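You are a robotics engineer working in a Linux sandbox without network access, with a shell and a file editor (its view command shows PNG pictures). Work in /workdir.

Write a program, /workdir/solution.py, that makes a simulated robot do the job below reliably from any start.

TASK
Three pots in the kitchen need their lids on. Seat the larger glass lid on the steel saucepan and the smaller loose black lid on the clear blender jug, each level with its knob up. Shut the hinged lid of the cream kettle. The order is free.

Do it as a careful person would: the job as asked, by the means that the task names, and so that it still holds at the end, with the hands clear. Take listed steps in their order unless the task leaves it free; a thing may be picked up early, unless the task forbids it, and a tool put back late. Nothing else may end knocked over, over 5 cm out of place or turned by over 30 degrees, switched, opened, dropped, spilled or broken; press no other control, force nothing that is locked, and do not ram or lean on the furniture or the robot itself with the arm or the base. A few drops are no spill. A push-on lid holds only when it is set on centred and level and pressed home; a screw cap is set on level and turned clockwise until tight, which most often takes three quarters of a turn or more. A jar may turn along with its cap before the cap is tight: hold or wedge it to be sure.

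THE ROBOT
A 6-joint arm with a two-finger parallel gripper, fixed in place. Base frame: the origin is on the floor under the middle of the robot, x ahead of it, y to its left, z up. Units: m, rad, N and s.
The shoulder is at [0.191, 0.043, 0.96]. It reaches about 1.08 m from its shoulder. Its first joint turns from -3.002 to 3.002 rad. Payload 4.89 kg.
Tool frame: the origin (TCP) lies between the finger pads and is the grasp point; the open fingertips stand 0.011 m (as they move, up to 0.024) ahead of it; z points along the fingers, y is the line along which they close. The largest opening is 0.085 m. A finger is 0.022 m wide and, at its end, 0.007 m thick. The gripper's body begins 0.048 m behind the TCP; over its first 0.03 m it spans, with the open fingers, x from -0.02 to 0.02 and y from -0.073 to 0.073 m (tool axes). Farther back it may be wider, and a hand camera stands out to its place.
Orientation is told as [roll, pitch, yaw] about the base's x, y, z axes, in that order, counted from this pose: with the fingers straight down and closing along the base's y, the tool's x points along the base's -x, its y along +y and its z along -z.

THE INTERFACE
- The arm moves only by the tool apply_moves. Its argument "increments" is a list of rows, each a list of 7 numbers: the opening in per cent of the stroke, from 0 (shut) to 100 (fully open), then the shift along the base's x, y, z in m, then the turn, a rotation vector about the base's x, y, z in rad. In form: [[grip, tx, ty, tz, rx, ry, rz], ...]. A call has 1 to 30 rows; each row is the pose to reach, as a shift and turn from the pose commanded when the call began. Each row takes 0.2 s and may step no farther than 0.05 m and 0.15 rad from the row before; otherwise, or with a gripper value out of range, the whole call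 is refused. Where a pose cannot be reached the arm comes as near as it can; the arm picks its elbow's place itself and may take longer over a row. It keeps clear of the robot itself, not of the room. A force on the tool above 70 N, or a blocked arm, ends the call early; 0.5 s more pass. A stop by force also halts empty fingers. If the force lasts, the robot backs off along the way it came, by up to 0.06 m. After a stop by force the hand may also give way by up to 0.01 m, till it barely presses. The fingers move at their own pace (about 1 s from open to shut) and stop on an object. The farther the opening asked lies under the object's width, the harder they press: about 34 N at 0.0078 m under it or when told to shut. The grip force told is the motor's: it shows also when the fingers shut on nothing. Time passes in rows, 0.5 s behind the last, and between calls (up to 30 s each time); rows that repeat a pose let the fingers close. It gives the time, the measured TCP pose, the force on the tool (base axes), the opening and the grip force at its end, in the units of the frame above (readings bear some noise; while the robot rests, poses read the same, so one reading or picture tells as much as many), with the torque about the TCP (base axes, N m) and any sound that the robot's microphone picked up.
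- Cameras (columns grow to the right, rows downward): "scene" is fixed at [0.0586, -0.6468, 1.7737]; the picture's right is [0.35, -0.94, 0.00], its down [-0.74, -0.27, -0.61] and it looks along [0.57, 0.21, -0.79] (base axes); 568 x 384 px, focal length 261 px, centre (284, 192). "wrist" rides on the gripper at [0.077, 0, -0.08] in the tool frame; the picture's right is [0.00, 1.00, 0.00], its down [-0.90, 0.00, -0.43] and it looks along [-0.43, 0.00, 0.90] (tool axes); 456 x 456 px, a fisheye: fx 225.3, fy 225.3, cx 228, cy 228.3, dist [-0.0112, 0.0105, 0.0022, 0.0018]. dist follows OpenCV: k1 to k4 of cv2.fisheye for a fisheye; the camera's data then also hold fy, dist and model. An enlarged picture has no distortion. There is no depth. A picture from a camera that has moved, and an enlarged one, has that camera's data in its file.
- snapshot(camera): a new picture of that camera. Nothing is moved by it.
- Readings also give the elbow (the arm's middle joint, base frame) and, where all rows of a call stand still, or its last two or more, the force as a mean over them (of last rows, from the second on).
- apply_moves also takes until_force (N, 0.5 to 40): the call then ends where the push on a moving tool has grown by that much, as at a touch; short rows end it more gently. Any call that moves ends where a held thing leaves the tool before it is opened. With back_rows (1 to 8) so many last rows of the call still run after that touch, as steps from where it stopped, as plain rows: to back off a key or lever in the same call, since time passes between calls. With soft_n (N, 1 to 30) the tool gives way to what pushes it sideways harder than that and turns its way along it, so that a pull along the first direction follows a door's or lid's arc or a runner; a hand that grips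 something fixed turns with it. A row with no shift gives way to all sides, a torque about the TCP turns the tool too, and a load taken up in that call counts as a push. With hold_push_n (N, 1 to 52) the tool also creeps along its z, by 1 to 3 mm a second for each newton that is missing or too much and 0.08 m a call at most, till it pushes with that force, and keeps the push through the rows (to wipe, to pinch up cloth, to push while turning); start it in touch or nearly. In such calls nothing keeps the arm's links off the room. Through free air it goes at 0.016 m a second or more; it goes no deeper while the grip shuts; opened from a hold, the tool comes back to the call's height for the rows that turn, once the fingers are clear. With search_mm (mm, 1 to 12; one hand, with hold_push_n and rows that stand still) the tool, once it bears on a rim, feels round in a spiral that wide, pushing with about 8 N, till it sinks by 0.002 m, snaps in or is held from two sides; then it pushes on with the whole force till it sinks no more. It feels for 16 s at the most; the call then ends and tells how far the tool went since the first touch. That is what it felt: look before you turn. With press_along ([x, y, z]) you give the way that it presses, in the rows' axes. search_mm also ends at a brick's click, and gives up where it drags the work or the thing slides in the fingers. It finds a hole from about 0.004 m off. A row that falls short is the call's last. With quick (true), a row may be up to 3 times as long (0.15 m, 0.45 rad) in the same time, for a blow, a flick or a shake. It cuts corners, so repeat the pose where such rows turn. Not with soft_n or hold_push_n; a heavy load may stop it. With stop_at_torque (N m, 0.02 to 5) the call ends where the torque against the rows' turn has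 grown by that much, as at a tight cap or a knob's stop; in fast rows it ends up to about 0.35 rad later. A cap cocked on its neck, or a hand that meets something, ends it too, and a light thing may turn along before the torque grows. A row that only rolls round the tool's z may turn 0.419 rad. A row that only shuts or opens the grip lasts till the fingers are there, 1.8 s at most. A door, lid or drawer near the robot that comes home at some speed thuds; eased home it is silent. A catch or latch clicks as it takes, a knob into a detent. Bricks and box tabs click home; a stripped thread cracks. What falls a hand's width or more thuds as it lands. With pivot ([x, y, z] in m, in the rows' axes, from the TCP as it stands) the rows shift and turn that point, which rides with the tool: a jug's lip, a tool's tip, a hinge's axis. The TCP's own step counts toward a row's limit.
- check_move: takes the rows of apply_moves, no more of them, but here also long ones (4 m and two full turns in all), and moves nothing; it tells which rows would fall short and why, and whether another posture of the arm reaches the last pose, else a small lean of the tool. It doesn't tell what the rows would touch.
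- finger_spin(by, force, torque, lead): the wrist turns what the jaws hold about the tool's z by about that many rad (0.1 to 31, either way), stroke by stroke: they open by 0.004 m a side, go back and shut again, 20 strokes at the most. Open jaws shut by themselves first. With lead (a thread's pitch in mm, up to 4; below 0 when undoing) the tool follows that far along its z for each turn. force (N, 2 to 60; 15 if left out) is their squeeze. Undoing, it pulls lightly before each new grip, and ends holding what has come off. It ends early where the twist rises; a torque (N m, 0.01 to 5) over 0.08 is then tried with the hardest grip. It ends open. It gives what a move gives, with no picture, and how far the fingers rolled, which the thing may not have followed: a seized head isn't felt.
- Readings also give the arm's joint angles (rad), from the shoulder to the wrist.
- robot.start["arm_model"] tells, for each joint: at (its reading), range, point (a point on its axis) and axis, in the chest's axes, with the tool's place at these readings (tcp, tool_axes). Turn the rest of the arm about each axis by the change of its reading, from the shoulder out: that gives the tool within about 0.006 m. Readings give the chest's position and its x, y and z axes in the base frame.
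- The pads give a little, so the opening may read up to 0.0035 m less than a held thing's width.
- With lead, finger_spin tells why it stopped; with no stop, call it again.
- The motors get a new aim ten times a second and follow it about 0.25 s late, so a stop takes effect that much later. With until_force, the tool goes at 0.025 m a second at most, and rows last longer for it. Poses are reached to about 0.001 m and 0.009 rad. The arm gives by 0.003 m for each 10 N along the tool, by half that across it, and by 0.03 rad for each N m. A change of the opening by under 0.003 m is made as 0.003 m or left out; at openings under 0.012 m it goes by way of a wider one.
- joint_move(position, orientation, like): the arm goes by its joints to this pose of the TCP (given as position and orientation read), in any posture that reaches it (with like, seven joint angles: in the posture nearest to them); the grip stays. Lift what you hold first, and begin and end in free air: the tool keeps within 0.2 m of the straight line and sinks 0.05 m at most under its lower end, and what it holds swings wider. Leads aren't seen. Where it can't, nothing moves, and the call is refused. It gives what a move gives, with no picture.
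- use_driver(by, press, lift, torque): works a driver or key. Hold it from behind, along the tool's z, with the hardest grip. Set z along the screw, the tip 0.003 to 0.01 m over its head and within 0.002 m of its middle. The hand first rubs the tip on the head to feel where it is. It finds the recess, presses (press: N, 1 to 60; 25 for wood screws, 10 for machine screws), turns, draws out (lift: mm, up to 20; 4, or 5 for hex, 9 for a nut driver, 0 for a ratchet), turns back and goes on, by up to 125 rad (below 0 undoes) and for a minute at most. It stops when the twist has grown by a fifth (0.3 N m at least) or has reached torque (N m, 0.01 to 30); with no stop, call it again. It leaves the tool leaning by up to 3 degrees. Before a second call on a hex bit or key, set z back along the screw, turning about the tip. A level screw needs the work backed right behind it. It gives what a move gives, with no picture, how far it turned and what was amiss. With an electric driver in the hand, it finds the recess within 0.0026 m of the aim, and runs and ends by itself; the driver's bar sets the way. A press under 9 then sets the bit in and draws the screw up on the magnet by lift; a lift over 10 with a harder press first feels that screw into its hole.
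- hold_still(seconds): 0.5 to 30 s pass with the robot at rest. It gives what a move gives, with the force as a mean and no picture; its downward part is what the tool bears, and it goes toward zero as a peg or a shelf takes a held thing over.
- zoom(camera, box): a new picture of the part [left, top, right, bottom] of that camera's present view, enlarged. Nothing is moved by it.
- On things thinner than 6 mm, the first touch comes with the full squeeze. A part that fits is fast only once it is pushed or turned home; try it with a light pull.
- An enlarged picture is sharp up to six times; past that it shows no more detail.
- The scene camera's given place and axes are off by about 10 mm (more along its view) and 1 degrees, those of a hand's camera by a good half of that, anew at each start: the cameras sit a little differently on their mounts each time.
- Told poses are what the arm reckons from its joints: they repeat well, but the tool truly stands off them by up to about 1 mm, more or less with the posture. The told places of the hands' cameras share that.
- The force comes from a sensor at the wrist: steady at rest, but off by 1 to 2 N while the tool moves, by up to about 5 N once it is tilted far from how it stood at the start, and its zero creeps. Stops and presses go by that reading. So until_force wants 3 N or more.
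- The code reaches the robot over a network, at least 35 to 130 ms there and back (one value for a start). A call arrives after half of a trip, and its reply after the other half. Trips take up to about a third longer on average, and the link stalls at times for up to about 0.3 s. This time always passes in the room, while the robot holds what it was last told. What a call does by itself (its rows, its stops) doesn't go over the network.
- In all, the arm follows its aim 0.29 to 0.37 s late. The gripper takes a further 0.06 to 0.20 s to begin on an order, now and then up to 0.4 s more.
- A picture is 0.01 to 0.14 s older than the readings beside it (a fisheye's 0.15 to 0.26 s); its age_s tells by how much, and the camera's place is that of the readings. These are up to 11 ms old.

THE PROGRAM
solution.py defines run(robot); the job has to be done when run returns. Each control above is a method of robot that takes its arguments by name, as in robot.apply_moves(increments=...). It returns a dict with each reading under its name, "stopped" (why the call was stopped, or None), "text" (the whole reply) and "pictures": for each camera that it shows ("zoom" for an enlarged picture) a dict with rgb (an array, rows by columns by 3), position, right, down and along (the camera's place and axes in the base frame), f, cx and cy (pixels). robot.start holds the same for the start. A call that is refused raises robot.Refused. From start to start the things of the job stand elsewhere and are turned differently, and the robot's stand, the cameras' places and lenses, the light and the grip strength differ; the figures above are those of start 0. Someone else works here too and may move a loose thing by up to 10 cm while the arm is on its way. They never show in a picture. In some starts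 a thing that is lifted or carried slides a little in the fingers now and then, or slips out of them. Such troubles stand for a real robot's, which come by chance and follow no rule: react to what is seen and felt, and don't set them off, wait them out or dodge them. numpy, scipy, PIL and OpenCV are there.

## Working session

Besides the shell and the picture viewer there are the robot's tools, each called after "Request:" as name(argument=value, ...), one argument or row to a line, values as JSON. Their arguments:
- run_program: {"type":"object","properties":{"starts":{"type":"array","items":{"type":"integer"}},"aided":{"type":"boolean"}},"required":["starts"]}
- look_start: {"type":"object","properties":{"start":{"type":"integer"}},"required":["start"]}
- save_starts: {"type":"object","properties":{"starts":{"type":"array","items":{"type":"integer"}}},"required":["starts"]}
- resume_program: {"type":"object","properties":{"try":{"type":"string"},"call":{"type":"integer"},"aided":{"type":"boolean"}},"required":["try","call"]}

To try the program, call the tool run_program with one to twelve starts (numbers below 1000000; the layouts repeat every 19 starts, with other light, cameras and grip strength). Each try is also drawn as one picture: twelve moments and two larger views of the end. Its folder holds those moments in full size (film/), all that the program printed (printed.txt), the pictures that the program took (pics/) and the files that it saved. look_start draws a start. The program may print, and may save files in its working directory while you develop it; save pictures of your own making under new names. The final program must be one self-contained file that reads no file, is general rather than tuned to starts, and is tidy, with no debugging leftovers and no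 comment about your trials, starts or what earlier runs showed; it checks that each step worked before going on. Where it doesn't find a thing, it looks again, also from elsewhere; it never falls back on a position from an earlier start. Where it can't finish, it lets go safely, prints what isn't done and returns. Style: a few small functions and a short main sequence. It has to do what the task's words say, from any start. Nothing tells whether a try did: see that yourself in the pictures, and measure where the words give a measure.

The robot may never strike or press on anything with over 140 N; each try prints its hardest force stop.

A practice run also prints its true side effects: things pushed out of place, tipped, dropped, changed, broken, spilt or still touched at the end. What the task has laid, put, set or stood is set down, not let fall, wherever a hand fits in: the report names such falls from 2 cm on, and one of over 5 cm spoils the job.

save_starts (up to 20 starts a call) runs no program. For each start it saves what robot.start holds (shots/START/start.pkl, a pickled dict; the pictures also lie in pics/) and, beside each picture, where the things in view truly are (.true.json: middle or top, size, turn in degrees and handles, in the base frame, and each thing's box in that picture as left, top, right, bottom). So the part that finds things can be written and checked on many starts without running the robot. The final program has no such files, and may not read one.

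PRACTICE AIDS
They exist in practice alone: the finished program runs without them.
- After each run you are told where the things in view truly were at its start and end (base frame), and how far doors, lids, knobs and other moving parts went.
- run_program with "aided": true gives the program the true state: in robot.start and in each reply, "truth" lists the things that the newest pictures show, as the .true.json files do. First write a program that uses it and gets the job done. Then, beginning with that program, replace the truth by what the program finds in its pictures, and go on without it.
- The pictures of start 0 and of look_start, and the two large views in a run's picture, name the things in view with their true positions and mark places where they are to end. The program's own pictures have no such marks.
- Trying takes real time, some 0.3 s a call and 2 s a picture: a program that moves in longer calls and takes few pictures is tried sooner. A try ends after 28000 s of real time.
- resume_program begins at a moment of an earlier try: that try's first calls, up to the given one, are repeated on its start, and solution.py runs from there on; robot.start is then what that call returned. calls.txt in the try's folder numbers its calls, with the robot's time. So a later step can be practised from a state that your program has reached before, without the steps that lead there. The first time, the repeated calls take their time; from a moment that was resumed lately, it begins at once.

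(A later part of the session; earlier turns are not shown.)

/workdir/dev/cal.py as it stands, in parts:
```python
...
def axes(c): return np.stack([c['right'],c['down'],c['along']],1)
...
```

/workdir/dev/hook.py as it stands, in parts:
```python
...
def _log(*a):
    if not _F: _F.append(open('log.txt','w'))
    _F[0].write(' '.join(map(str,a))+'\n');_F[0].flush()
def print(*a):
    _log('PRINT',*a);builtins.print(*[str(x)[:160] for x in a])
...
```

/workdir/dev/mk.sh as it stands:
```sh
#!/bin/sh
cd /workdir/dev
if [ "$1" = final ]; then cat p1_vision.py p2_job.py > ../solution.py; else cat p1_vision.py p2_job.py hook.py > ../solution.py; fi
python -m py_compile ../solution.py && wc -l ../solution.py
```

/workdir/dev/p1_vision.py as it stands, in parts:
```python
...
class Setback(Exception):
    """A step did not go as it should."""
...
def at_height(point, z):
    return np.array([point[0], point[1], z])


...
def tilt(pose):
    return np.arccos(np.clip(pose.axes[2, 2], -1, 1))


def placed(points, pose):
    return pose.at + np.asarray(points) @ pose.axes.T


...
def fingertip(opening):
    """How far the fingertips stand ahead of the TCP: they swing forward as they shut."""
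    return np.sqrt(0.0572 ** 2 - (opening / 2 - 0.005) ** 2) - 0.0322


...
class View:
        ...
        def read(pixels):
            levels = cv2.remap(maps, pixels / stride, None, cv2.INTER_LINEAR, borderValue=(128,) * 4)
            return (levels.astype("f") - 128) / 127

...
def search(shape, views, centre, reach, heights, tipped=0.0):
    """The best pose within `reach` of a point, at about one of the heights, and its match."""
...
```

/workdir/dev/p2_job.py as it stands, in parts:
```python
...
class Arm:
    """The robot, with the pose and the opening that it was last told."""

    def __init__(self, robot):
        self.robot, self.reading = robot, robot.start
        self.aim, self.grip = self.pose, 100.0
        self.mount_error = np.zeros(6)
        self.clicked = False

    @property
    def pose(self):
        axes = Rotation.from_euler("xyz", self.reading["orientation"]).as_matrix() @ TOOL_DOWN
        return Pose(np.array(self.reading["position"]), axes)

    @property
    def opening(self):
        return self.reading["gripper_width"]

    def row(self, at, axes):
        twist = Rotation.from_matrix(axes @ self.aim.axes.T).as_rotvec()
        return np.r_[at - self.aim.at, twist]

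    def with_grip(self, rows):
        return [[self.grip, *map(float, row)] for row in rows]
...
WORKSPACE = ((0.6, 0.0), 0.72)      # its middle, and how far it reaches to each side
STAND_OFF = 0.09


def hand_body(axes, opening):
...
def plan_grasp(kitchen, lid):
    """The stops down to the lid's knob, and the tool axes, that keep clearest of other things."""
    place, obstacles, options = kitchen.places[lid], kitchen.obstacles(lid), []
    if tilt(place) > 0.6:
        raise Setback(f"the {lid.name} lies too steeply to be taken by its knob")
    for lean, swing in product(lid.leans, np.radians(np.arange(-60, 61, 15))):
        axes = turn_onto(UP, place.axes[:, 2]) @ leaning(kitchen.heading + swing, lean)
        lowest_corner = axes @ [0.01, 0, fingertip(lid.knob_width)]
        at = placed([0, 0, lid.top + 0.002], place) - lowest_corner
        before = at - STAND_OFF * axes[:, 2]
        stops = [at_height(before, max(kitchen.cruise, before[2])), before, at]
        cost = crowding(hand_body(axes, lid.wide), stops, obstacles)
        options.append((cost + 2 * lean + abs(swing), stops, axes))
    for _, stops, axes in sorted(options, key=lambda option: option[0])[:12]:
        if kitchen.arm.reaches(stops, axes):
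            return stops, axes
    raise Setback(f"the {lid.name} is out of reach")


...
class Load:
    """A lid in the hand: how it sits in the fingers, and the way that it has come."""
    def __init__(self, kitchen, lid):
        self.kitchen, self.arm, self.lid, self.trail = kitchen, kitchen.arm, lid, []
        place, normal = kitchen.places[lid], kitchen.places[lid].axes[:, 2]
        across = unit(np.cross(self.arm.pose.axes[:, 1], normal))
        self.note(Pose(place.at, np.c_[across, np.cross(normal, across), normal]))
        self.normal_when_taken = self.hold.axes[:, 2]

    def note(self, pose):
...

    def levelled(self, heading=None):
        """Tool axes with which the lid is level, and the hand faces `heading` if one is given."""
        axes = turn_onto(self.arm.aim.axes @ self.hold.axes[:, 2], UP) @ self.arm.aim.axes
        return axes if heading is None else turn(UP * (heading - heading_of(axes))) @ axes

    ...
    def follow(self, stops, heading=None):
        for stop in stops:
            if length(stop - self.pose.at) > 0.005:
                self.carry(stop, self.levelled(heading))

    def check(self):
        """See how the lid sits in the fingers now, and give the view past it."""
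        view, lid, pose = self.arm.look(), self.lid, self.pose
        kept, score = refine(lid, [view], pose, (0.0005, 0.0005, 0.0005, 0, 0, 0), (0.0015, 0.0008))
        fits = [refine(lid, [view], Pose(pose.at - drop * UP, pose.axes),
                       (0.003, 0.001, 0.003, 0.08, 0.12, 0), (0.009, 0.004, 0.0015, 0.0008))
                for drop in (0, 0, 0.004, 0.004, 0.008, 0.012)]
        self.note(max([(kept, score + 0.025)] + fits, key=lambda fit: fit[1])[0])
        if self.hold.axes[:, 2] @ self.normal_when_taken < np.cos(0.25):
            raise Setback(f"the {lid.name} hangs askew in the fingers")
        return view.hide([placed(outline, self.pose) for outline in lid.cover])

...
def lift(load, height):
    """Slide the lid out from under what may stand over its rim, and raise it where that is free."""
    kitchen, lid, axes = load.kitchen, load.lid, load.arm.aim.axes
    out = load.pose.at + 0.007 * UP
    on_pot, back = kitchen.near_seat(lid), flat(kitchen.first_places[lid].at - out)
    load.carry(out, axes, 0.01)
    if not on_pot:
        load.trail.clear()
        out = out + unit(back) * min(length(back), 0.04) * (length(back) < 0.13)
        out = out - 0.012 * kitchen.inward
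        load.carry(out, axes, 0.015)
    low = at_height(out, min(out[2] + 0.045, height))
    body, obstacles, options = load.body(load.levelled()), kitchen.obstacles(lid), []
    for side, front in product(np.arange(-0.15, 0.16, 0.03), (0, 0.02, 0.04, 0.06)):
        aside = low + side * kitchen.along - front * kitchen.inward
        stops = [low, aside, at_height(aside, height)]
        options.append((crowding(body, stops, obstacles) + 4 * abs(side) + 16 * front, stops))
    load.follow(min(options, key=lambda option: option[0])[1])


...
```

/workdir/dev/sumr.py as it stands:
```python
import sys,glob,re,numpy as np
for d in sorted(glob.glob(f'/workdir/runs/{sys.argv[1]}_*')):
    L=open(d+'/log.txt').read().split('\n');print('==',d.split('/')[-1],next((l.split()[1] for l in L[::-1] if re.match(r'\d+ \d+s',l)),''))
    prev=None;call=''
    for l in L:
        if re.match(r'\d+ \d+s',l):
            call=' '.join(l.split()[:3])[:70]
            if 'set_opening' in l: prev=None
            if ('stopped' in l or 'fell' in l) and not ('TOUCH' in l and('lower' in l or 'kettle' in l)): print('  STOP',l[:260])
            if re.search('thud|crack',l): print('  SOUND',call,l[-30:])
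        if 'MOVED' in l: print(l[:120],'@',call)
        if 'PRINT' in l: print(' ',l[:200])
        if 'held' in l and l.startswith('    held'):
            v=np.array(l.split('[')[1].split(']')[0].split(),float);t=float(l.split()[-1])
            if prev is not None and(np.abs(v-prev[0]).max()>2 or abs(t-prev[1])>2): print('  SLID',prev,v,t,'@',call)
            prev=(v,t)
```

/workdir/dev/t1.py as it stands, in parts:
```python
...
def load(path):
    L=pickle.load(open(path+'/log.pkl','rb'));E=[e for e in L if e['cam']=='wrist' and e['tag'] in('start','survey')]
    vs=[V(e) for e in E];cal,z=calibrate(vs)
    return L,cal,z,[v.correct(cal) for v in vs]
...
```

Request:
run_program(
  starts=[39,40,41,42],
)

```text
start 39: the program ran to its end; ended at 182 s after 123 calls; force stops 0; side effects: none; picture: runs/011_start39/film.png
truly, at the start (base frame, m): saucepan lid middle [0.417, -0.305, 0.929], turned 162.0 degrees; saucepan middle [0.725, -0.268, 1.014], turned 143.0 degrees; blender lid middle [0.622, -0.085, 0.919], turned -135.0 degrees; blender jug middle [0.803, 0.081, 1.003], turned 45.0 degrees; kettle lid middle [0.589, -0.54, 1.172], turned to 82.0 degrees (shut 0.0, open 82.0)
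truly, at the end (base frame, m): saucepan lid middle [0.792, -0.319, 1.081], turned 162.0 degrees; saucepan middle [0.725, -0.268, 1.014], turned 143.0 degrees; blender lid middle [0.783, 0.064, 1.112], turned -135.0 degrees; blender jug middle [0.803, 0.081, 1.003], turned 45.0 degrees; kettle lid middle [0.625, -0.505, 1.115], turned to -0.0 degrees (shut 0.0, open 82.0); sandwich press plate middle [1.061, 0.028, 0.993], turned to -0.0 degrees (shut 0.0, open 100.0)
truly, parts that move: kettle lid turns from 0 (shut) to 82 (open) degrees: 82 at the start, -0 to 82 on the way, -0 at the end; toaster lever slides from 0 (shut) to 76 (open) mm: -0 at the start, -0 to -0 on the way, -0 at the end; toaster browning dial turns from 0 (shut) to 250 (open) degrees: 100 at the start, 100 to 100 on the way, 100 at the end; kettle switch turns from 0 (shut) to 14 (open) degrees: 0 at the start, 0 to 0 on the way, 0 at the end; induction plate heat dial turns from 210 (shut) to 0 (open) degrees: 210 at the start, 210 to 210 on the way, 210 at the end; toaster cancel button slides from 0 (shut) to 2 (open) mm: -0 at the start, -0 to -0 on the way, -0 at the end; sandwich press switch turns from -7 (shut) to 7 (open) degrees: -7 at the start, -7 to -7 on the way, -7 at the end; sandwich press plate turns from 0 (shut) to 100 (open) degrees: -0 at the start, -0 to -0 on the way, -0 at the end

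start 40: the program ran to its end; ended at 196 s after 132 calls; force stops 0; side effects: none; picture: runs/011_start40/film.png
truly, at the start (base frame, m): saucepan lid middle [0.379, -0.327, 0.929], turned 79.0 degrees; saucepan middle [0.773, -0.231, 1.014], turned 45.0 degrees; blender lid middle [0.53, -0.08, 0.919], turned -131.0 degrees; blender jug middle [0.696, 0.088, 1.003], turned -126.0 degrees; kettle lid middle [0.519, -0.54, 1.172], turned to 82.0 degrees (shut 0.0, open 82.0)
truly, at the end (base frame, m): saucepan lid middle [0.714, -0.29, 1.08], turned 79.0 degrees; saucepan middle [0.773, -0.231, 1.014], turned 45.0 degrees; blender lid middle [0.711, 0.108, 1.112], turned -130.0 degrees; blender jug middle [0.696, 0.088, 1.003], turned -126.0 degrees; kettle lid middle [0.554, -0.505, 1.115], turned to -0.0 degrees (shut 0.0, open 82.0)
truly, parts that move: kettle lid turns from 0 (shut) to 82 (open) degrees: 82 at the start, -0 to 82 on the way, -0 at the end; kettle switch turns from 0 (shut) to 14 (open) degrees: 0 at the start, 0 to 0 on the way, 0 at the end; toaster cancel button slides from 0 (shut) to 2 (open) mm: -0 at the start, -0 to -0 on the way, -0 at the end; toaster lever slides from 0 (shut) to 76 (open) mm: -0 at the start, -0 to -0 on the way, -0 at the end; toaster browning dial turns from 0 (shut) to 250 (open) degrees: 100 at the start, 100 to 100 on the way, 100 at the end; induction plate heat dial turns from 210 (shut) to 0 (open) degrees: 210 at the start, 210 to 210 on the way, 210 at the end; sandwich press plate turns from 0 (shut) to 100 (open) degrees: -0 at the start, -0 to -0 on the way, -0 at the end; cutlery drawer slides from 0 (shut) to 368 (open) mm: 0 at the start, 0 to 0 on the way, 0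 at the end

start 41: the program ran to its end; ended at 237 s after 162 calls; force stops 0; side effects: none; picture: runs/011_start41/film.png
truly, at the start (base frame, m): saucepan lid middle [0.426, -0.378, 0.929], turned -9.0 degrees; saucepan middle [0.809, -0.323, 1.014], turned 62.0 degrees; blender lid middle [0.636, -0.103, 0.919], turned 46.0 degrees; blender jug middle [0.803, 0.011, 1.003], turned 45.0 degrees; kettle lid middle [0.589, -0.611, 1.172], turned to 82.0 degrees (shut 0.0, open 82.0)
truly, at the end (base frame, m): saucepan lid middle [0.769, -0.396, 1.08], turned -7.0 degrees; saucepan middle [0.809, -0.324, 1.014], turned 61.0 degrees; blender lid middle [0.784, -0.006, 1.112], turned 49.0 degrees; blender jug middle [0.803, 0.011, 1.003], turned 45.0 degrees; kettle lid middle [0.624, -0.576, 1.115], turned to -0.0 degrees (shut 0.0, open 82.0); sandwich press plate middle [1.061, -0.043, 0.993], turned to -0.0 degrees (shut 0.0, open 100.0)
truly, parts that move: kettle lid turns from 0 (shut) to 82 (open) degrees: 82 at the start, -0 to 82 on the way, -0 at the end; induction plate heat dial turns from 210 (shut) to 0 (open) degrees: 210 at the start, 210 to 210 on the way, 210 at the end; kettle switch turns from 0 (shut) to 14 (open) degrees: 0 at the start, 0 to 0 on the way, 0 at the end; toaster lever slides from 0 (shut) to 76 (open) mm: -0 at the start, -0 to -0 on the way, -0 at the end; toaster cancel button slides from 0 (shut) to 2 (open) mm: -0 at the start, -0 to -0 on the way, -0 at the end; toaster browning dial turns from 0 (shut) to 250 (open) degrees: 100 at the start, 100 to 100 on the way, 100 at the end; sandwich press switch turns from -7 (shut) to 7 (open) degrees: -7 at the start, -7 to -7 on the way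, -7 at the end; sandwich press plate turns from 0 (shut) to 100 (open) degrees: -0 at the start, -0 to -0 on the way, -0 at the end
Setback: the black lid slipped out of the fingers.

start 42: the program ran to its end; ended at 180 s after 123 calls; force stops 0; side effects: none; picture: runs/011_start42/film.png
truly, at the start (base frame, m): saucepan lid middle [0.441, -0.327, 0.929], turned -105.0 degrees; saucepan middle [0.737, -0.256, 1.014], turned 126.0 degrees; blender lid middle [0.622, -0.085, 0.919], turned -135.0 degrees; blender jug middle [0.824, 0.113, 1.003], turned 52.0 degrees; kettle lid middle [0.589, -0.54, 1.172], turned to 82.0 degrees (shut 0.0, open 82.0)
truly, at the end (base frame, m): saucepan lid middle [0.784, -0.324, 1.081], turned -105.0 degrees; saucepan middle [0.737, -0.256, 1.014], turned 126.0 degrees; blender lid middle [0.808, 0.092, 1.112], turned -135.0 degrees; blender jug middle [0.824, 0.113, 1.003], turned 52.0 degrees; kettle lid middle [0.625, -0.505, 1.115], turned to -0.0 degrees (shut 0.0, open 82.0); sandwich press plate middle [1.061, 0.028, 0.993], turned to -0.0 degrees (shut 0.0, open 100.0)
truly, parts that move: kettle lid turns from 0 (shut) to 82 (open) degrees: 82 at the start, -0 to 82 on the way, -0 at the end; toaster lever slides from 0 (shut) to 76 (open) mm: -0 at the start, -0 to -0 on the way, -0 at the end; toaster browning dial turns from 0 (shut) to 250 (open) degrees: 100 at the start, 100 to 100 on the way, 100 at the end; kettle switch turns from 0 (shut) to 14 (open) degrees: 0 at the start, 0 to 0 on the way, 0 at the end; induction plate heat dial turns from 210 (shut) to 0 (open) degrees: 210 at the start, 210 to 210 on the way, 210 at the end; toaster cancel button slides from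 0 (shut) to 2 (open) mm: -0 at the start, -0 to -0 on the way, -0 at the end; sandwich press switch turns from -7 (shut) to 7 (open) degrees: -7 at the start, -7 to -7 on the way, -7 at the end; sandwich press plate turns from 0 (shut) to 100 (open) degrees: -0 at the start, -0 to -0 on the way, -0 at the end
```

```bash
cd /workdir; ls runs | tail -5; wc -l solution.py; cat runs/011_start41/calls.txt | sed -n 30,75p | cut -c1-200
```

```text
010_start38
011_start39
011_start40
011_start41
011_start42
871 solution.py
30 53.8 s check_move
31 57.8 s apply_moves
32 57.9 s snapshot
33 58.0 s check_move
34 60.0 s apply_moves
35 60.1 s snapshot
36 61.4 s check_move
37 63.6 s apply_moves
38 63.7 s snapshot
39 63.8 s check_move
40 65.8 s apply_moves
41 65.9 s snapshot
42 67.3 s check_move
43 69.2 s apply_moves
44 71.0 s apply_moves
45 73.1 s apply_moves
46 73.2 s snapshot
47 75.2 s apply_moves
48 78.9 s apply_moves
49 79.0 s snapshot
50 81.6 s apply_moves
51 83.8 s apply_moves
52 84.0 s check_move
53 85.4 s apply_moves
54 86.8 s apply_moves
55 89.0 s apply_moves
56 89.1 s snapshot
57 91.3 s apply_moves
58 95.0 s apply_moves
59 95.1 s snapshot
60 98.0 s apply_moves
61 98.1 s snapshot
62 100.3 s apply_moves
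63 102.2 s apply_moves
64 103.8 s apply_moves
65 105.6 s apply_moves
66 108.2 s apply_moves
67 110.0 s apply_moves
68 111.6 s apply_moves
69 113.0 s apply_moves
70 113.1 s check_move
71 115.0 s apply_moves
72 115.2 s snapshot
73 115.3 s check_move
74 117.3 s apply_moves
75 117.4 s snapshot
```

View /workdir/runs/011_start41/film.png

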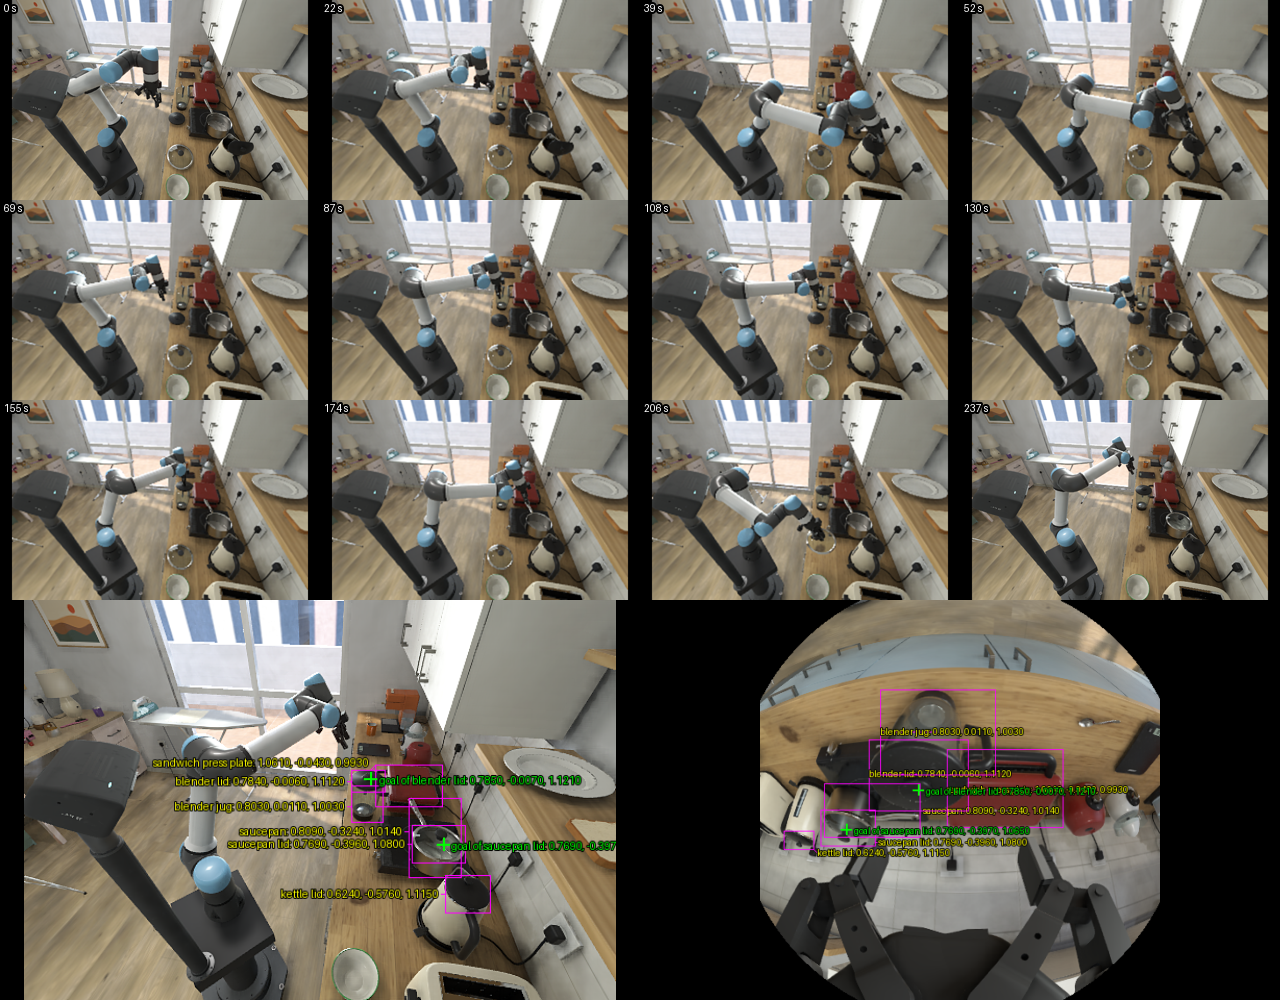

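```bash
cd /workdir; python dev/sumr.py 010 | cut -c1-190; python dev/sumr.py 008 | grep -E "==|SLID" | cut -c1-190; grep -h "click" runs/0{08,09,10}_*/log.txt | cut -c1-200
```

```text
== 010_start23 174s
  SLID (array([  0.6,  -0.1, -30.4]), 0.0) [ -0.4   0.1 -37.7] 0.0 @ 53 82s put_lid_on>set_on_pot>lift>carry
  SLID (array([  0.1,  -0.4, -37.1]), 0.0) [ -0.4  -0.2 -39.5] 1.0 @ 57 91s ut_lid_on>set_on_pot>bring_over_pot>follow>carry
== 010_start27 184s
  SLID (array([ -0.1,  -4.8, -29.3]), 0.0) [ -0.6  -4.8 -31.7] 1.0 @ 56 93s put_lid_on>set_on_pot>lift>follow>carry
== 010_start29 215s
  MOVED saucepan lid [0.087 0.466 0.929] [0.0898 0.5593 0.929 ] tilt 0 @ 91 134s put_lid_on>take
  PRINT Setback: the glass lid is no longer where it was.
== 010_start34 226s
  SLID (array([ -0. ,  -2.5, -29.4]), 0.0) [ -0.   -3.5 -32.7] 0.0 @ 53 84s put_lid_on>set_on_pot>lift>carry
  STOP 54 86s put_lid_on>set_on_pot>lift>follow>carry [0.3783 0.4923 1.0013] F [0.9, -0.8, -0.3] w 0.0398  stopped in row 4: the held thing left the tool 
  MOVED blender lid [0.3783 0.4886 0.923 ] [0.3783 0.4858 0.919 ] tilt 0 @ 54 86s put_lid_on>set_on_pot>lift>follow>carry
  PRINT Setback: the black lid slipped out of the fingers.
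  MOVED saucepan lid [0.0898 0.5466 0.929 ] [0.0276 0.5621 0.929 ] tilt 0 @ 118 170s put_lid_on>take
== 010_start35 176s
== 010_start36 188s
  MOVED blender lid [0.3804 0.4497 0.919 ] [0.4073 0.4356 0.919 ] tilt 0 @ 47 73s put_lid_on>take
  STOP 48 77s put_lid_on>take>feel [0.3793 0.4524 0.9552] F [0.1, 0.5, 1.8] w 0.0771 {'until_force': 5} stopped in row 14: TOUCH 
== 010_start37 178s
  SLID (array([  0.4,  -5.4, -29.9]), 0.0) [ -0.6  -7.9 -30.1] 1.0 @ 54 88s put_lid_on>set_on_pot>lift>follow>carry
== 010_start38 192s
  STOP 48 77s put_lid_on>take>feel [0.3779 0.5018 0.9548] F [0.4, -0.4, 2.4] w 0.0775 {'until_force': 5} stopped in row 14: TOUCH 
  MOVED blender lid [0.3797 0.4999 0.919 ] [0.4094 0.4914 0.919 ] tilt 0 @ 48 77s put_lid_on>take>feel
  SLID (array([  0.8,  -3. , -27.8]), 0.0) [  0.1  -3.5 -30. ] 1.0 @ 64 100s put_lid_on>set_on_pot>lift>follow>carry
== 008_start23 308s
  SLID (array([ -0.4,  -1. , -30.6]), 0.0) [ -0.4  -2.1 -32.8] 1.0 @ 45 79s put_lid_on>lift>carry
  SLID (array([  0.1,  -0.5, -31.7]), 0.0) [  1.9  -1.8 -38.3] 5.0 @ 179 288s put_lid_on>bring_over_pot>carry
  SLID (array([  1.9,  -1.8, -38.3]), 5.0) [  3.3  -2.1 -39.8] 9.0 @ 180 290s put_lid_on>bring_over_pot>carry
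  SLID (array([  3.3,  -2.1, -39.8]), 9.0) [ -3.3  -2.1 -39.8] 0.0 @ 182 293s put_lid_on>bring_over_pot>carry
== 008_start27 163s
  SLID (array([ -0.6,  -0.6, -31.5]), 0.0) [  0.3  -1.8 -35.8] 1.0 @ 82 141s put_lid_on>lift>carry
  SLID (array([  0.3,  -1.8, -35.8]), 1.0) [  2.4  -2.  -40.7] 6.0 @ 84 146s put_lid_on>bring_over_pot>carry
  SLID (array([  2.4,  -2. , -40.7]), 6.0) [ -2.8  -2.5 -40.6] 1.0 @ 86 149s put_lid_on>bring_over_pot>carry
== 008_start29 13s
== 008_start30 169s
== 008_start31 199s
  SLID (array([  0. ,  -1.3, -31.4]), 0.0) [ -1.2  -1.6 -35. ] 3.0 @ 104 176s put_lid_on>lift>carry
== 008_start32 165s
== 008_start33 160s
== 008_start34 359s
  SLID (array([  0.1,   0.5, -31.2]), 0.0) [  0.6  -0.6 -35.1] 1.0 @ 56 100s put_lid_on>bring_over_pot>carry
  SLID (array([ -0.1,   1. , -31.1]), 0.0) [  2.8   4.7 -38.6] 0.0 @ 100 165s put_lid_on>lift>carry
  SLID (array([  0.2,  -0.6, -33.5]), 0.0) [  0.2  -0.4 -40.4] 0.0 @ 213 333s put_lid_on>lift>carry
  SLID (array([  0.1,  -0.1, -40.1]), 0.0) [ -0.3  -0.3 -44.5] 1.0 @ 218 342s put_lid_on>bring_over_pot>carry
22 44s shut_kettle>feel [0.1259 0.7873 1.1451] F [0.6, 1.7, 1.0] w 0.0 {'until_force': 16} stopped in row 9: TOUCH click
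22 46s shut_kettle>feel [0.0757 0.7874 1.1444] F [1.8, 1.0, -0.2] w 0.0 {'until_force': 16} stopped in row 9: TOUCH click
22 45s shut_kettle>feel [0.0748 0.7886 1.1444] F [3.4, 5.0, 1.2] w 0.0 {'until_force': 16} stopped in row 9: TOUCH click
22 46s shut_kettle>feel [0.1256 0.7384 1.1445] F [0.5, 0.8, 2.5] w 0.0 {'until_force': 16} stopped in row 9: TOUCH click
22 44s shut_kettle>feel [0.1254 0.7879 1.1442] F [0.0, -2.1, 1.7] w 0.0 {'until_force': 16} stopped in row 9: TOUCH click
22 46s shut_kettle>feel [0.1264 0.7897 1.145 ] F [1.9, -0.9, 3.0] w 0.0 {'until_force': 16} stopped in row 9: TOUCH click
22 45s shut_kettle>feel [0.1257 0.7891 1.1453] F [2.5, 0.8, 1.3] w 0.0 {'until_force': 16} stopped in row 9: TOUCH click
25 44s shut_kettle>feel [0.1257 0.7867 1.1451] F [-0.1, 1.5, 1.4] w 0.0 {'until_force': 16} stopped in row 11: TOUCH click
25 47s shut_kettle>feel [0.0757 0.7874 1.1445] F [2.5, 0.6, 0.7] w 0.0 {'until_force': 16} stopped in row 11: TOUCH click
25 46s shut_kettle>feel [0.1256 0.7382 1.1446] F [-0.9, -1.3, 1.4] w 0.0 {'until_force': 16} stopped in row 11: TOUCH click
25 46s shut_kettle>feel [0.1254 0.7887 1.1451] F [2.7, 1.0, 1.7] w 0.0 {'until_force': 16} stopped in row 11: TOUCH click
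25 46s shut_kettle>feel [0.1259 0.7896 1.1433] F [2.4, -0.2, 1.6] w 0.0 {'until_force': 16} stopped in row 11: TOUCH click
25 46s shut_kettle>feel [0.1253 0.7368 1.1448] F [2.6, 3.8, 1.7] w 0.0 {'until_force': 16} stopped in row 10: TOUCH click
25 47s shut_kettle>feel [0.075  0.7904 1.1442] F [1.6, 2.0, 0.2] w 0.0 {'until_force': 16} stopped in row 11: TOUCH click
25 45s shut_kettle>feel [0.1242 0.788  1.144 ] F [0.9, 1.9, 4.0] w 0.0 {'until_force': 16} stopped in row 10: TOUCH click
```

```bash
cd /workdir; cat runs/010_start27/log.txt | cut -c1-170 | sed -n 1,140p
```

```text
2 3s look_around [-0.038   0.4484  1.2699] F [-0.4, -0.1, -1.0] w 0.0853   
4 6s look_around [0.0411 0.4786 1.2702] F [0.0, -0.4, -1.2] w 0.0853   
6 8s look_around [0.2607 0.4504 1.2698] F [0.0, -0.6, -0.4] w 0.0853   
8 11s look_around [0.4697 0.305  1.27  ] F [-0.1, -1.1, -0.4] w 0.0853   
10 14s look_around [0.3129 0.4151 1.2705] F [0.4, -0.5, -1.4] w 0.0853   
    search kettle 6 [0.0384 0.7979 1.1093] err [-0.3 -0.4 -1.2] tilt 0.0 score 0.41
    search saucepan 6 [0.329  0.7914 1.0576] err [ 1.3  1.3 -1.4] tilt 0.0 score 0.34
    search blender jug 6 [0.5497 0.5104 1.1061] err [0.9 0.5 0.1] tilt 0.0 score 0.41
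    search glass lid 6 [0.0803 0.4903 0.9526] err [ 0.4  0.3 -0.9] tilt 0.0 score 0.52
    search black lid 6 [0.3301 0.5003 0.934 ] err [-0.1  0.4  0. ] tilt 0.0 score 0.43
12 23s set_opening [0.3129 0.4151 1.2705] F [0.4, -0.6, -1.4] w 0.0853   
14 26s shut_kettle>find>close_views [0.0989 0.6881 1.2393] F [-0.9, -0.7, -0.3] w 0.0853   
17 28s shut_kettle>find>close_views [-0.0213  0.6877  1.2391] F [0.5, -0.5, -0.9] w 0.0853   
    search kettle 2 [0.0384 0.7986 1.11  ] err [-0.3  0.3 -0.5] tilt 0.0 score 0.48
19 32s shut_kettle>set_opening [-0.0214  0.6876  1.2391] F [0.4, -0.8, -0.9] w 0.0   
20 34s shut_kettle [-0.0697  0.7905  1.2177] F [-0.4, -0.9, -0.7] w 0.0   
21 37s shut_kettle>feel [-0.0288  0.7902  1.2296] F [-0.3, -0.7, -0.8] w 0.0 {'until_force': 15}  
22 40s shut_kettle>feel [0.0015 0.7892 1.2264] F [-0.8, -1.4, 0.0] w 0.0 {'until_force': 15}  
23 43s shut_kettle>feel [0.0288 0.7888 1.2147] F [-0.1, -1.2, -0.4] w 0.0 {'until_force': 15}  
24 44s shut_kettle [0.0742 0.7874 1.1694] F [-0.8, -1.1, -0.4] w 0.0   
25 47s shut_kettle>feel [0.0757 0.7874 1.1445] F [2.5, 0.6, 0.7] w 0.0 {'until_force': 16} stopped in row 11: TOUCH click
26 49s shut_kettle [0.0746 0.7878 1.1741] F [-0.9, 0.0, -1.0] w 0.0   
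27 51s shut_kettle [0.0742 0.7355 1.2472] F [-0.4, -0.2, -0.7] w 0.0   
28 53s shut_kettle>set_opening [0.0745 0.7356 1.2471] F [-0.5, -0.4, -1.5] w 0.0853   
29 55s set_opening [0.0745 0.7356 1.2471] F [-0.4, -0.5, -1.4] w 0.0853   
31 59s put_lid_on>find>close_views [0.4885 0.4007 1.2354] F [-0.5, -0.2, 0.2] w 0.0853   
34 61s put_lid_on>find>close_views [0.609  0.4013 1.236 ] F [-0.8, -1.1, -0.5] w 0.0853   
    search blender jug 2 [0.5501 0.5089 1.1068] err [ 1.2 -1.   0.8] tilt 0.0 score 0.54
37 65s put_lid_on>find>close_views [0.3892 0.3907 1.1982] F [0.4, -0.7, 0.0] w 0.0853   
40 67s put_lid_on>find>close_views [0.2689 0.3901 1.1985] F [0.3, 0.4, -0.5] w 0.0853   
    search black lid 2 [0.3305 0.5012 0.9334] err [ 0.3  1.3 -0.6] tilt 0.0 score 0.46
    search black lid 2 [0.3305 0.4981 0.9344] err [ 0.3 -1.8  0.4] tilt 9.4 score 0.46
43 70s put_lid_on>take>set_opening [0.269  0.3902 1.1986] F [0.3, 0.6, -0.5] w 0.0772   
44 72s put_lid_on>take [0.3292 0.4784 1.1984] F [0.2, -0.2, -0.2] w 0.0772   
45 74s put_lid_on>take [0.3294 0.4782 1.0329] F [0.5, -0.8, 0.8] w 0.0772   
    refine black lid 1 [0.3306 0.5013 0.9346] err [0.4 1.4 0.6] tilt 0.0 score 0.51
    search black lid 1 [0.3306 0.5013 0.9347] err [0.4 1.4 0.7] tilt 0.0 score 0.51
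47 76s put_lid_on>take [0.3294 0.4906 0.9961] F [0.7, -0.2, 0.0] w 0.0772   
48 80s put_lid_on>take>feel [0.3295 0.505  0.9488] F [0.9, 0.7, 0.9] w 0.0772 {'until_force': 5}  
    refine black lid 1 [0.331  0.5011 0.9352] err [0.8 1.2 1.2] tilt 0.0 score 0.53
    search black lid 1 [0.331  0.5012 0.9351] err [0.8 1.2 1.1] tilt 0.0 score 0.53
50 83s put_lid_on>take>set_opening [0.3295 0.5049 0.9491] F [1.2, 0.6, 3.4] w 0.052   
    held [ -0.7  -4.9 -29.1] tilt 0
    refine black lid 1 [0.3299 0.5009 0.9349] err [ 1.1  1.  -0.1] tilt 0.0 score 0.53
    search black lid 1 [0.3299 0.5009 0.9349] err [ 1.1  1.  -0.1] tilt 0.0 score 0.53
52 86s put_lid_on>set_on_pot>lift>carry [0.3282 0.5053 0.9557] F [0.1, -0.3, -0.3] w 0.052   
    held [ -0.1  -4.7 -29.7] tilt 0
53 87s put_lid_on>set_on_pot>lift>carry [0.3277 0.4929 0.9553] F [0.2, -0.7, -0.9] w 0.052   
    held [  0.4  -5.  -29.3] tilt 0
54 88s put_lid_on>set_on_pot>lift>follow>carry [0.3282 0.4924 1.0006] F [0.2, -0.3, -1.9] w 0.052   
    held [ -0.1  -5.9 -29.6] tilt 0
55 90s put_lid_on>set_on_pot>lift>follow>carry [0.3579 0.4729 1.0003] F [0.6, -0.9, -0.4] w 0.052   
    held [ -0.1  -4.8 -29.3] tilt 0
56 93s put_lid_on>set_on_pot>lift>follow>carry [0.3584 0.4729 1.1847] F [0.6, 0.2, -1.7] w 0.052   
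    held [ -0.6  -4.8 -31.7] tilt 1
57 94s ut_lid_on>set_on_pot>bring_over_pot>follow>carry [0.4182 0.5129 1.1844] F [0.6, -0.5, -1.1] w 0.052   
    held [ -0.3  -4.5 -31.4] tilt 1
    refine black lid 1 [0.418  0.5094 1.168 ] err [0.1 1.  0. ] tilt 0.5 score 0.53
    refine black lid 1 [0.4179 0.5097 1.1682] err [-0.   1.2  0.2] tilt 1.3 score 0.54
    refine black lid 1 [0.4176 0.5095 1.1684] err [-0.3  1.1  0.4] tilt 1.5 score 0.54
    refine black lid 1 [0.4198 0.5091 1.1679] err [ 1.9  0.7 -0.1] tilt 1.8 score 0.53
    refine black lid 1 [0.4183 0.5096 1.1681] err [0.4 1.2 0.1] tilt 1.2 score 0.54
    refine black lid 1 [0.4176 0.5096 1.1682] err [-0.3  1.1  0.2] tilt 1.4 score 0.54
    refine black lid 1 [0.418  0.5096 1.1682] err [0.1 1.2 0.2] tilt 1.2 score 0.54
59 97s ut_lid_on>set_on_pot>bring_over_pot>follow>carry [0.5487 0.5128 1.1865] F [0.5, -0.1, -0.9] w 0.052   
    held [ -0.   -5.1 -31.5] tilt 1
    refine black lid 1 [0.5489 0.5076 1.171 ] err [ 0.9 -0.8  1. ] tilt 0.5 score 0.57
    refine black lid 1 [0.5485 0.5097 1.1714] err [0.5 1.3 1.4] tilt 1.6 score 0.57
    refine black lid 1 [0.5496 0.5077 1.1698] err [ 1.5 -0.7 -0.2] tilt 0.7 score 0.56
    refine black lid 1 [0.5485 0.5097 1.1712] err [0.5 1.3 1.2] tilt 1.5 score 0.57
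    refine black lid 1 [0.5484 0.5097 1.1712] err [0.4 1.3 1.2] tilt 1.5 score 0.57
    refine black lid 1 [0.5482 0.5098 1.1713] err [0.2 1.4 1.3] tilt 1.6 score 0.57
    refine black lid 1 [0.5498 0.5076 1.1709] err [ 1.8 -0.8  0.9] tilt 1.1 score 0.57
    search blender jug 2 [0.5493 0.509  1.1074] err [ 0.4 -0.8  1.4] tilt 0.0 score 0.47
61 101s put_lid_on>set_on_pot>lower>carry [0.5474 0.5147 1.1864] F [-0.3, -0.1, -1.1] w 0.052   
    held [ -0.1  -4.2 -31.4] tilt 1
62 104s put_lid_on>set_on_pot>lower>feel [0.5481 0.5149 1.144 ] F [-0.2, -0.5, 0.3] w 0.052 {'until_force': 4} stopped in row 13: TOUCH 
    held [ -0.1  -5.1 -32. ] tilt 0
    refine black lid 1 [0.5477 0.512  1.1281] err [-0.4  2.2  1.1] tilt 0.5 score 0.56
    refine black lid 1 [0.5486 0.512  1.1284] err [0.6 2.1 1.4] tilt 1.8 score 0.56
    refine black lid 1 [0.5482 0.5096 1.1282] err [ 0.2 -0.2  1.2] tilt 0.5 score 0.53
    refine black lid 1 [0.5496 0.5114 1.1287] err [1.6 1.5 1.7] tilt 1.7 score 0.55
    refine black lid 1 [0.5477 0.5122 1.1279] err [-0.4  2.4  0.9] tilt 0.9 score 0.57
    refine black lid 1 [0.5475 0.512  1.1282] err [-0.5  2.2  1.2] tilt 1.0 score 0.57
    refine black lid 1 [0.5477 0.5121 1.1275] err [-0.3  2.3  0.5] tilt 0.1 score 0.56
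64 106s put_lid_on>set_opening [0.5481 0.5149 1.1439] F [-0.2, -0.4, 0.0] w 0.0768   
65 108s put_lid_on [0.5479 0.4893 1.2304] F [0.6, -1.1, -0.3] w 0.0768   
66 110s put_lid_on>set_opening [0.5478 0.4894 1.2303] F [0.7, -0.9, -0.2] w 0.0853   
68 112s put_lid_on>is_seated>close_views [0.4897 0.3983 1.2589] F [0.2, -0.5, 0.0] w 0.0853   
71 114s put_lid_on>is_seated>close_views [0.6099 0.3986 1.2594] F [-0.6, 0.3, -0.5] w 0.0853   
    search black lid 2 [0.5484 0.511  1.1277] err [0.4 1.2 0.7] tilt 1.3 score 0.40
73 116s set_opening [0.6097 0.3986 1.2595] F [-0.7, 0.1, -0.5] w 0.0853   
75 120s put_lid_on>find>close_views [0.3886 0.6809 1.1994] F [-0.6, -0.3, 0.4] w 0.0853   
78 122s put_lid_on>find>close_views [0.2688 0.6805 1.1998] F [0.2, -0.4, 0.3] w 0.0853   
    search saucepan 2 [0.3284 0.7894 1.0589] err [ 0.7 -0.7 -0.1] tilt 0.0 score 0.67
81 126s put_lid_on>find>close_views [0.1408 0.3799 1.1987] F [0.2, -0.7, -0.4] w 0.0853   
84 128s put_lid_on>find>close_views [0.0203 0.3801 1.1994] F [0.8, -0.4, -0.4] w 0.0853   
    search glass lid 2 [0.0799 0.4916 0.9512] err [-0.   1.5 -2.3] tilt 0.0 score 0.64
    search glass lid 2 [0.0798 0.4916 0.9522] err [-0.1  1.6 -1.3] tilt 0.8 score 0.65
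87 132s put_lid_on>take>set_opening [0.0203 0.3801 1.1994] F [0.6, 0.0, -0.3] w 0.0664   
88 134s put_lid_on>take [0.0797 0.4328 1.1993] F [-0.8, -1.3, -0.1] w 0.0664   
89 136s put_lid_on>take [0.0801 0.4325 1.0289] F [-0.7, -0.2, 0.1] w 0.0664   
    refine glass lid 1 [0.0805 0.492  0.9535] err [0.6 2.  0. ] tilt 0.0 score 0.66
    search glass lid 1 [0.0805 0.4919 0.9535] err [0.6 1.9 0. ] tilt 0.0 score 0.66
91 138s put_lid_on>take [0.0809 0.4565 0.9992] F [-0.7, -1.4, -0.5] w 0.0664   
92 142s put_lid_on>take>feel [0.0805 0.4861 0.9586] F [-0.2, -0.6, 0.4] w 0.0664 {'until_force': 5}  
    refine glass lid 1 [0.0808 0.4913 0.9545] err [0.9 1.3 1. ] tilt 0.0 score 0.62
    search glass lid 1 [0.0808 0.4913 0.9545] err [0.9 1.3 1. ] tilt 0.0 score 0.62
94 145s put_lid_on>take>set_opening [0.0805 0.4859 0.9587] F [-0.7, -0.1, 0.4] w 0.0404   
    held [ -0.6   4.1 -29.7] tilt 0
    refine glass lid 1 [0.0809 0.4911 0.9546] err [1.  1.1 1.1] tilt 0.0 score 0.65
    search glass lid 1 [0.0809 0.4911 0.9546] err [1.  1.1 1.1] tilt 0.0 score 0.65
96 147s put_lid_on>set_on_pot>lift>carry [0.0805 0.4861 0.9652] F [-0.3, -0.3, -3.3] w 0.0404   
    held [ -0.6   4.  -29.2] tilt 0
97 148s put_lid_on>set_on_pot>lift>carry [0.0793 0.4735 0.9656] F [-0.5, -0.4, -2.8] w 0.0404   
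    held [ -0.8   3.8 -29.6] tilt 0
98 150s put_lid_on>set_on_pot>lift>follow>carry [0.0795 0.4726 1.0112] F [0.2, -1.2, -3.2] w 0.0404   
    held [ -0.4   4.  -29.2] tilt 0
99 152s put_lid_on>set_on_pot>lift>follow>carry [0.0798 0.4727 1.1465] F [0.1, -0.6, -3.9] w 0.0404   
    held [ -0.6   3.9 -29.5] tilt 0
100 155s ut_lid_on>set_on_pot>bring_over_pot>follow>carry [0.2367 0.692  1.146 ] F [-0.3, -0.7, -3.7] w 0.0404   
    held [ -0.5   3.7 -29. ] tilt 0
    refine glass lid 1 [0.2371 0.6972 1.142 ] err [1.  1.4 0.5] tilt 0.0 score 0.57
    refine glass lid 1 [0.237  0.6975 1.1417] err [0.9 1.7 0.2] tilt 0.5 score 0.57
    refine glass lid 1 [0.2367 0.6973 1.1417] err [0.5 1.6 0.2] tilt 0.7 score 0.56
    refine glass lid 1 [0.2365 0.6973 1.1419] err [0.3 1.5 0.4] tilt 0.6 score 0.57
    refine glass lid 1 [0.2366 0.6974 1.142 ] err [0.4 1.6 0.5] tilt 0.5 score 0.57
    refine glass lid 1 [0.2369 0.6976 1.1416] err [0.8 1.8 0.1] tilt 0.5 score 0.57
    refine glass lid 1 [0.2366 0.6973 1.142 ] err [0.5 1.5 0.5] tilt 0.5 score 0.57
102 158s ut_lid_on>set_on_pot>bring_over_pot>follow>carry [0.3278 0.7843 1.1462] F [-0.5, -0.9, -3.3] w 0.0404   
    held [ -0.4   4.1 -29.2] tilt 0
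    refine glass lid 1 [0.3288 0.7895 1.1416] err [1.4 1.1 0.1] tilt 0.1 score 0.56
    refine glass lid 1 [0.326  0.7902 1.1415] err [-1.4  1.8 -0. ] tilt 1.1 score 0.56
    refine glass lid 1 [0.3278 0.7896 1.1417] err [0.4 1.2 0.2] tilt 0.8 score 0.57
    refine glass lid 1 [0.3282 0.7894 1.1419] err [0.8 1.  0.4] tilt 0.7 score 0.57
    refine glass lid 1 [0.3282 0.7896 1.1416] err [0.8 1.1 0.1] tilt 0.5 score 0.57
    refine glass lid 1 [0.328  0.7896 1.1418] err [0.6 1.2 0.3] tilt 0.7 score 0.57
    refine glass lid 1 [0.3291 0.7899 1.1413] err [ 1.7  1.5 -0.2] tilt 0.2 score 0.56
    search saucepan 2 [0.3289 0.7916 1.0584] err [ 1.3  1.5 -0.6] tilt 0.0 score 0.59
104 162s put_lid_on>set_on_pot>lower>carry [0.3277 0.7857 1.1464] F [-0.4, -1.0, -3.0] w 0.0404   
```

```bash
cd /workdir; python - <<'E'
import re
p='dev/p2_job.py'; s=open(p).read()
def rep(a,b):
    global s
    assert s.count(a)==1,(s.count(a),a)
    s=s.replace(a,b)

rep('''        lowest_corner = axes @ [0.01, 0, fingertip(lid.knob_width)]
        at = placed([0, 0, lid.top + 0.002], place) - lowest_corner
''','''        pinch = np.array([0.016 * lean, 0, fingertip(lid.knob_width)])
        over_corner = (FINGER_HALF_WIDTH - pinch[0]) * np.sin(lean)
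        at = placed([0, 0, lid.top + 0.002 + over_corner], place) - axes @ pinch
''')
rep('''STAND_OFF = 0.09
''','''STAND_OFF = 0.09
FINGER_HALF_WIDTH = 0.01
''')
rep('''        self.normal_when_taken = self.hold.axes[:, 2]
''','''        self.first_hold = self.hold
''')
rep('''        if self.hold.axes[:, 2] @ self.normal_when_taken < np.cos(0.25):
''','''        if self.hold.axes[:, 2] @ self.first_hold.axes[:, 2] < np.cos(0.25):
''')
rep('''    def levelled(self, heading=None):
''','''    @property
    def slide(self):
        """How far the lid has slid down since it was taken, as a share of its knob's height."""
        return (self.hold.at - self.first_hold.at) @ self.first_hold.axes[:, 2] / self.lid.top

    def levelled(self, heading=None):
''')
rep('''    low = at_height(out, min(out[2] + 0.045, height))
''','''    low = at_height(out, min(out[2] + 0.045, height))
    load.follow([low])
    load.check()
    if load.slide > 0.45:
        raise Setback(f"the {lid.name} has slid too far down in the fingers")
''')
rep('''    load.follow(min(options, key=lambda option: option[0])[1])
''','''    load.follow(min(options, key=lambda option: option[0])[1][1:])
''')
open(p,'w').write(s)
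E
cat >> dev/hook.py <<'E'
import os
_ck=Load.check
def _check(s):
    try: return _ck(s)
    finally: _log('    check slide %.2f'%s.slide,'tilt %.1f'%np.degrees(tilt(s.pose)))
Load.check=_check
_log('CWD',os.getcwd())
E
python - <<'E'
import glob,re,numpy as np
for d in sorted(glob.glob('/workdir/runs/010_*')):
    L=open(d+'/log.txt').read().split('\n')
    print(d[-7:],[re.search(r'\[(.*?)\]',l).group(1).split() [:2] for l in L if 'lift>' in l and '[' in l])
E
dev/mk.sh
```

```text
start23 [['0.3791', '0.5'], ['0.3794', '0.4878'], ['0.3792', '0.4876'], ['0.2602', '0.4875'], ['0.2601', '0.4869'], ['0.0818', '0.5389'], ['0.082', '0.5264'], ['0.0818', '0.5267'], ['0.0815', '0.5257']]
start27 [['0.3282', '0.5053'], ['0.3277', '0.4929'], ['0.3282', '0.4924'], ['0.3579', '0.4729'], ['0.3584', '0.4729'], ['0.0805', '0.4861'], ['0.0793', '0.4735'], ['0.0795', '0.4726'], ['0.0798', '0.4727']]
start29 [['0.3796', '0.4522'], ['0.3781', '0.4406'], ['0.3782', '0.4404'], ['0.4381', '0.4403'], ['0.4379', '0.4407'], ['0.0901', '0.5531'], ['0.0884', '0.5019'], ['0.0884', '0.5015'], ['0.0885', '0.5011']]
start34 [['0.3762', '0.5032'], ['0.3783', '0.4921'], ['0.3783', '0.4923'], ['0.3787', '0.4879'], ['0.3805', '0.4908'], ['0.3804', '0.4906'], ['0.3804', '0.4904'], ['0.0235', '0.5566'], ['0.0634', '0.5361'], ['0.063', '0.5356'], ['0.0629', '0.5361']]
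start35 [['0.4448', '0.4826'], ['0.4458', '0.4706'], ['0.4457', '0.4711'], ['0.4164', '0.4707'], ['0.4161', '0.4709'], ['0.1074', '0.5378'], ['0.1069', '0.5268'], ['0.1073', '0.5266'], ['0.1068', '0.5268']]
start36 [['0.4078', '0.4392'], ['0.3795', '0.4392'], ['0.3799', '0.4391'], ['0.3798', '0.439'], ['0.1177', '0.4691'], ['0.117', '0.4555'], ['0.1172', '0.4552'], ['0.1172', '0.4554']]
start37 [['0.3263', '0.5064'], ['0.327', '0.494'], ['0.3272', '0.4944'], ['0.3271', '0.4943'], ['0.0713', '0.5032'], ['0.0715', '0.4926'], ['0.0715', '0.4918'], ['0.0713', '0.4931']]
start38 [['0.4074', '0.4942'], ['0.3789', '0.4902'], ['0.3789', '0.49'], ['0.3786', '0.49'], ['0.1052', '0.5397'], ['0.1049', '0.5263'], ['0.1052', '0.5259'], ['0.1052', '0.5264']]
951 ../solution.py
```

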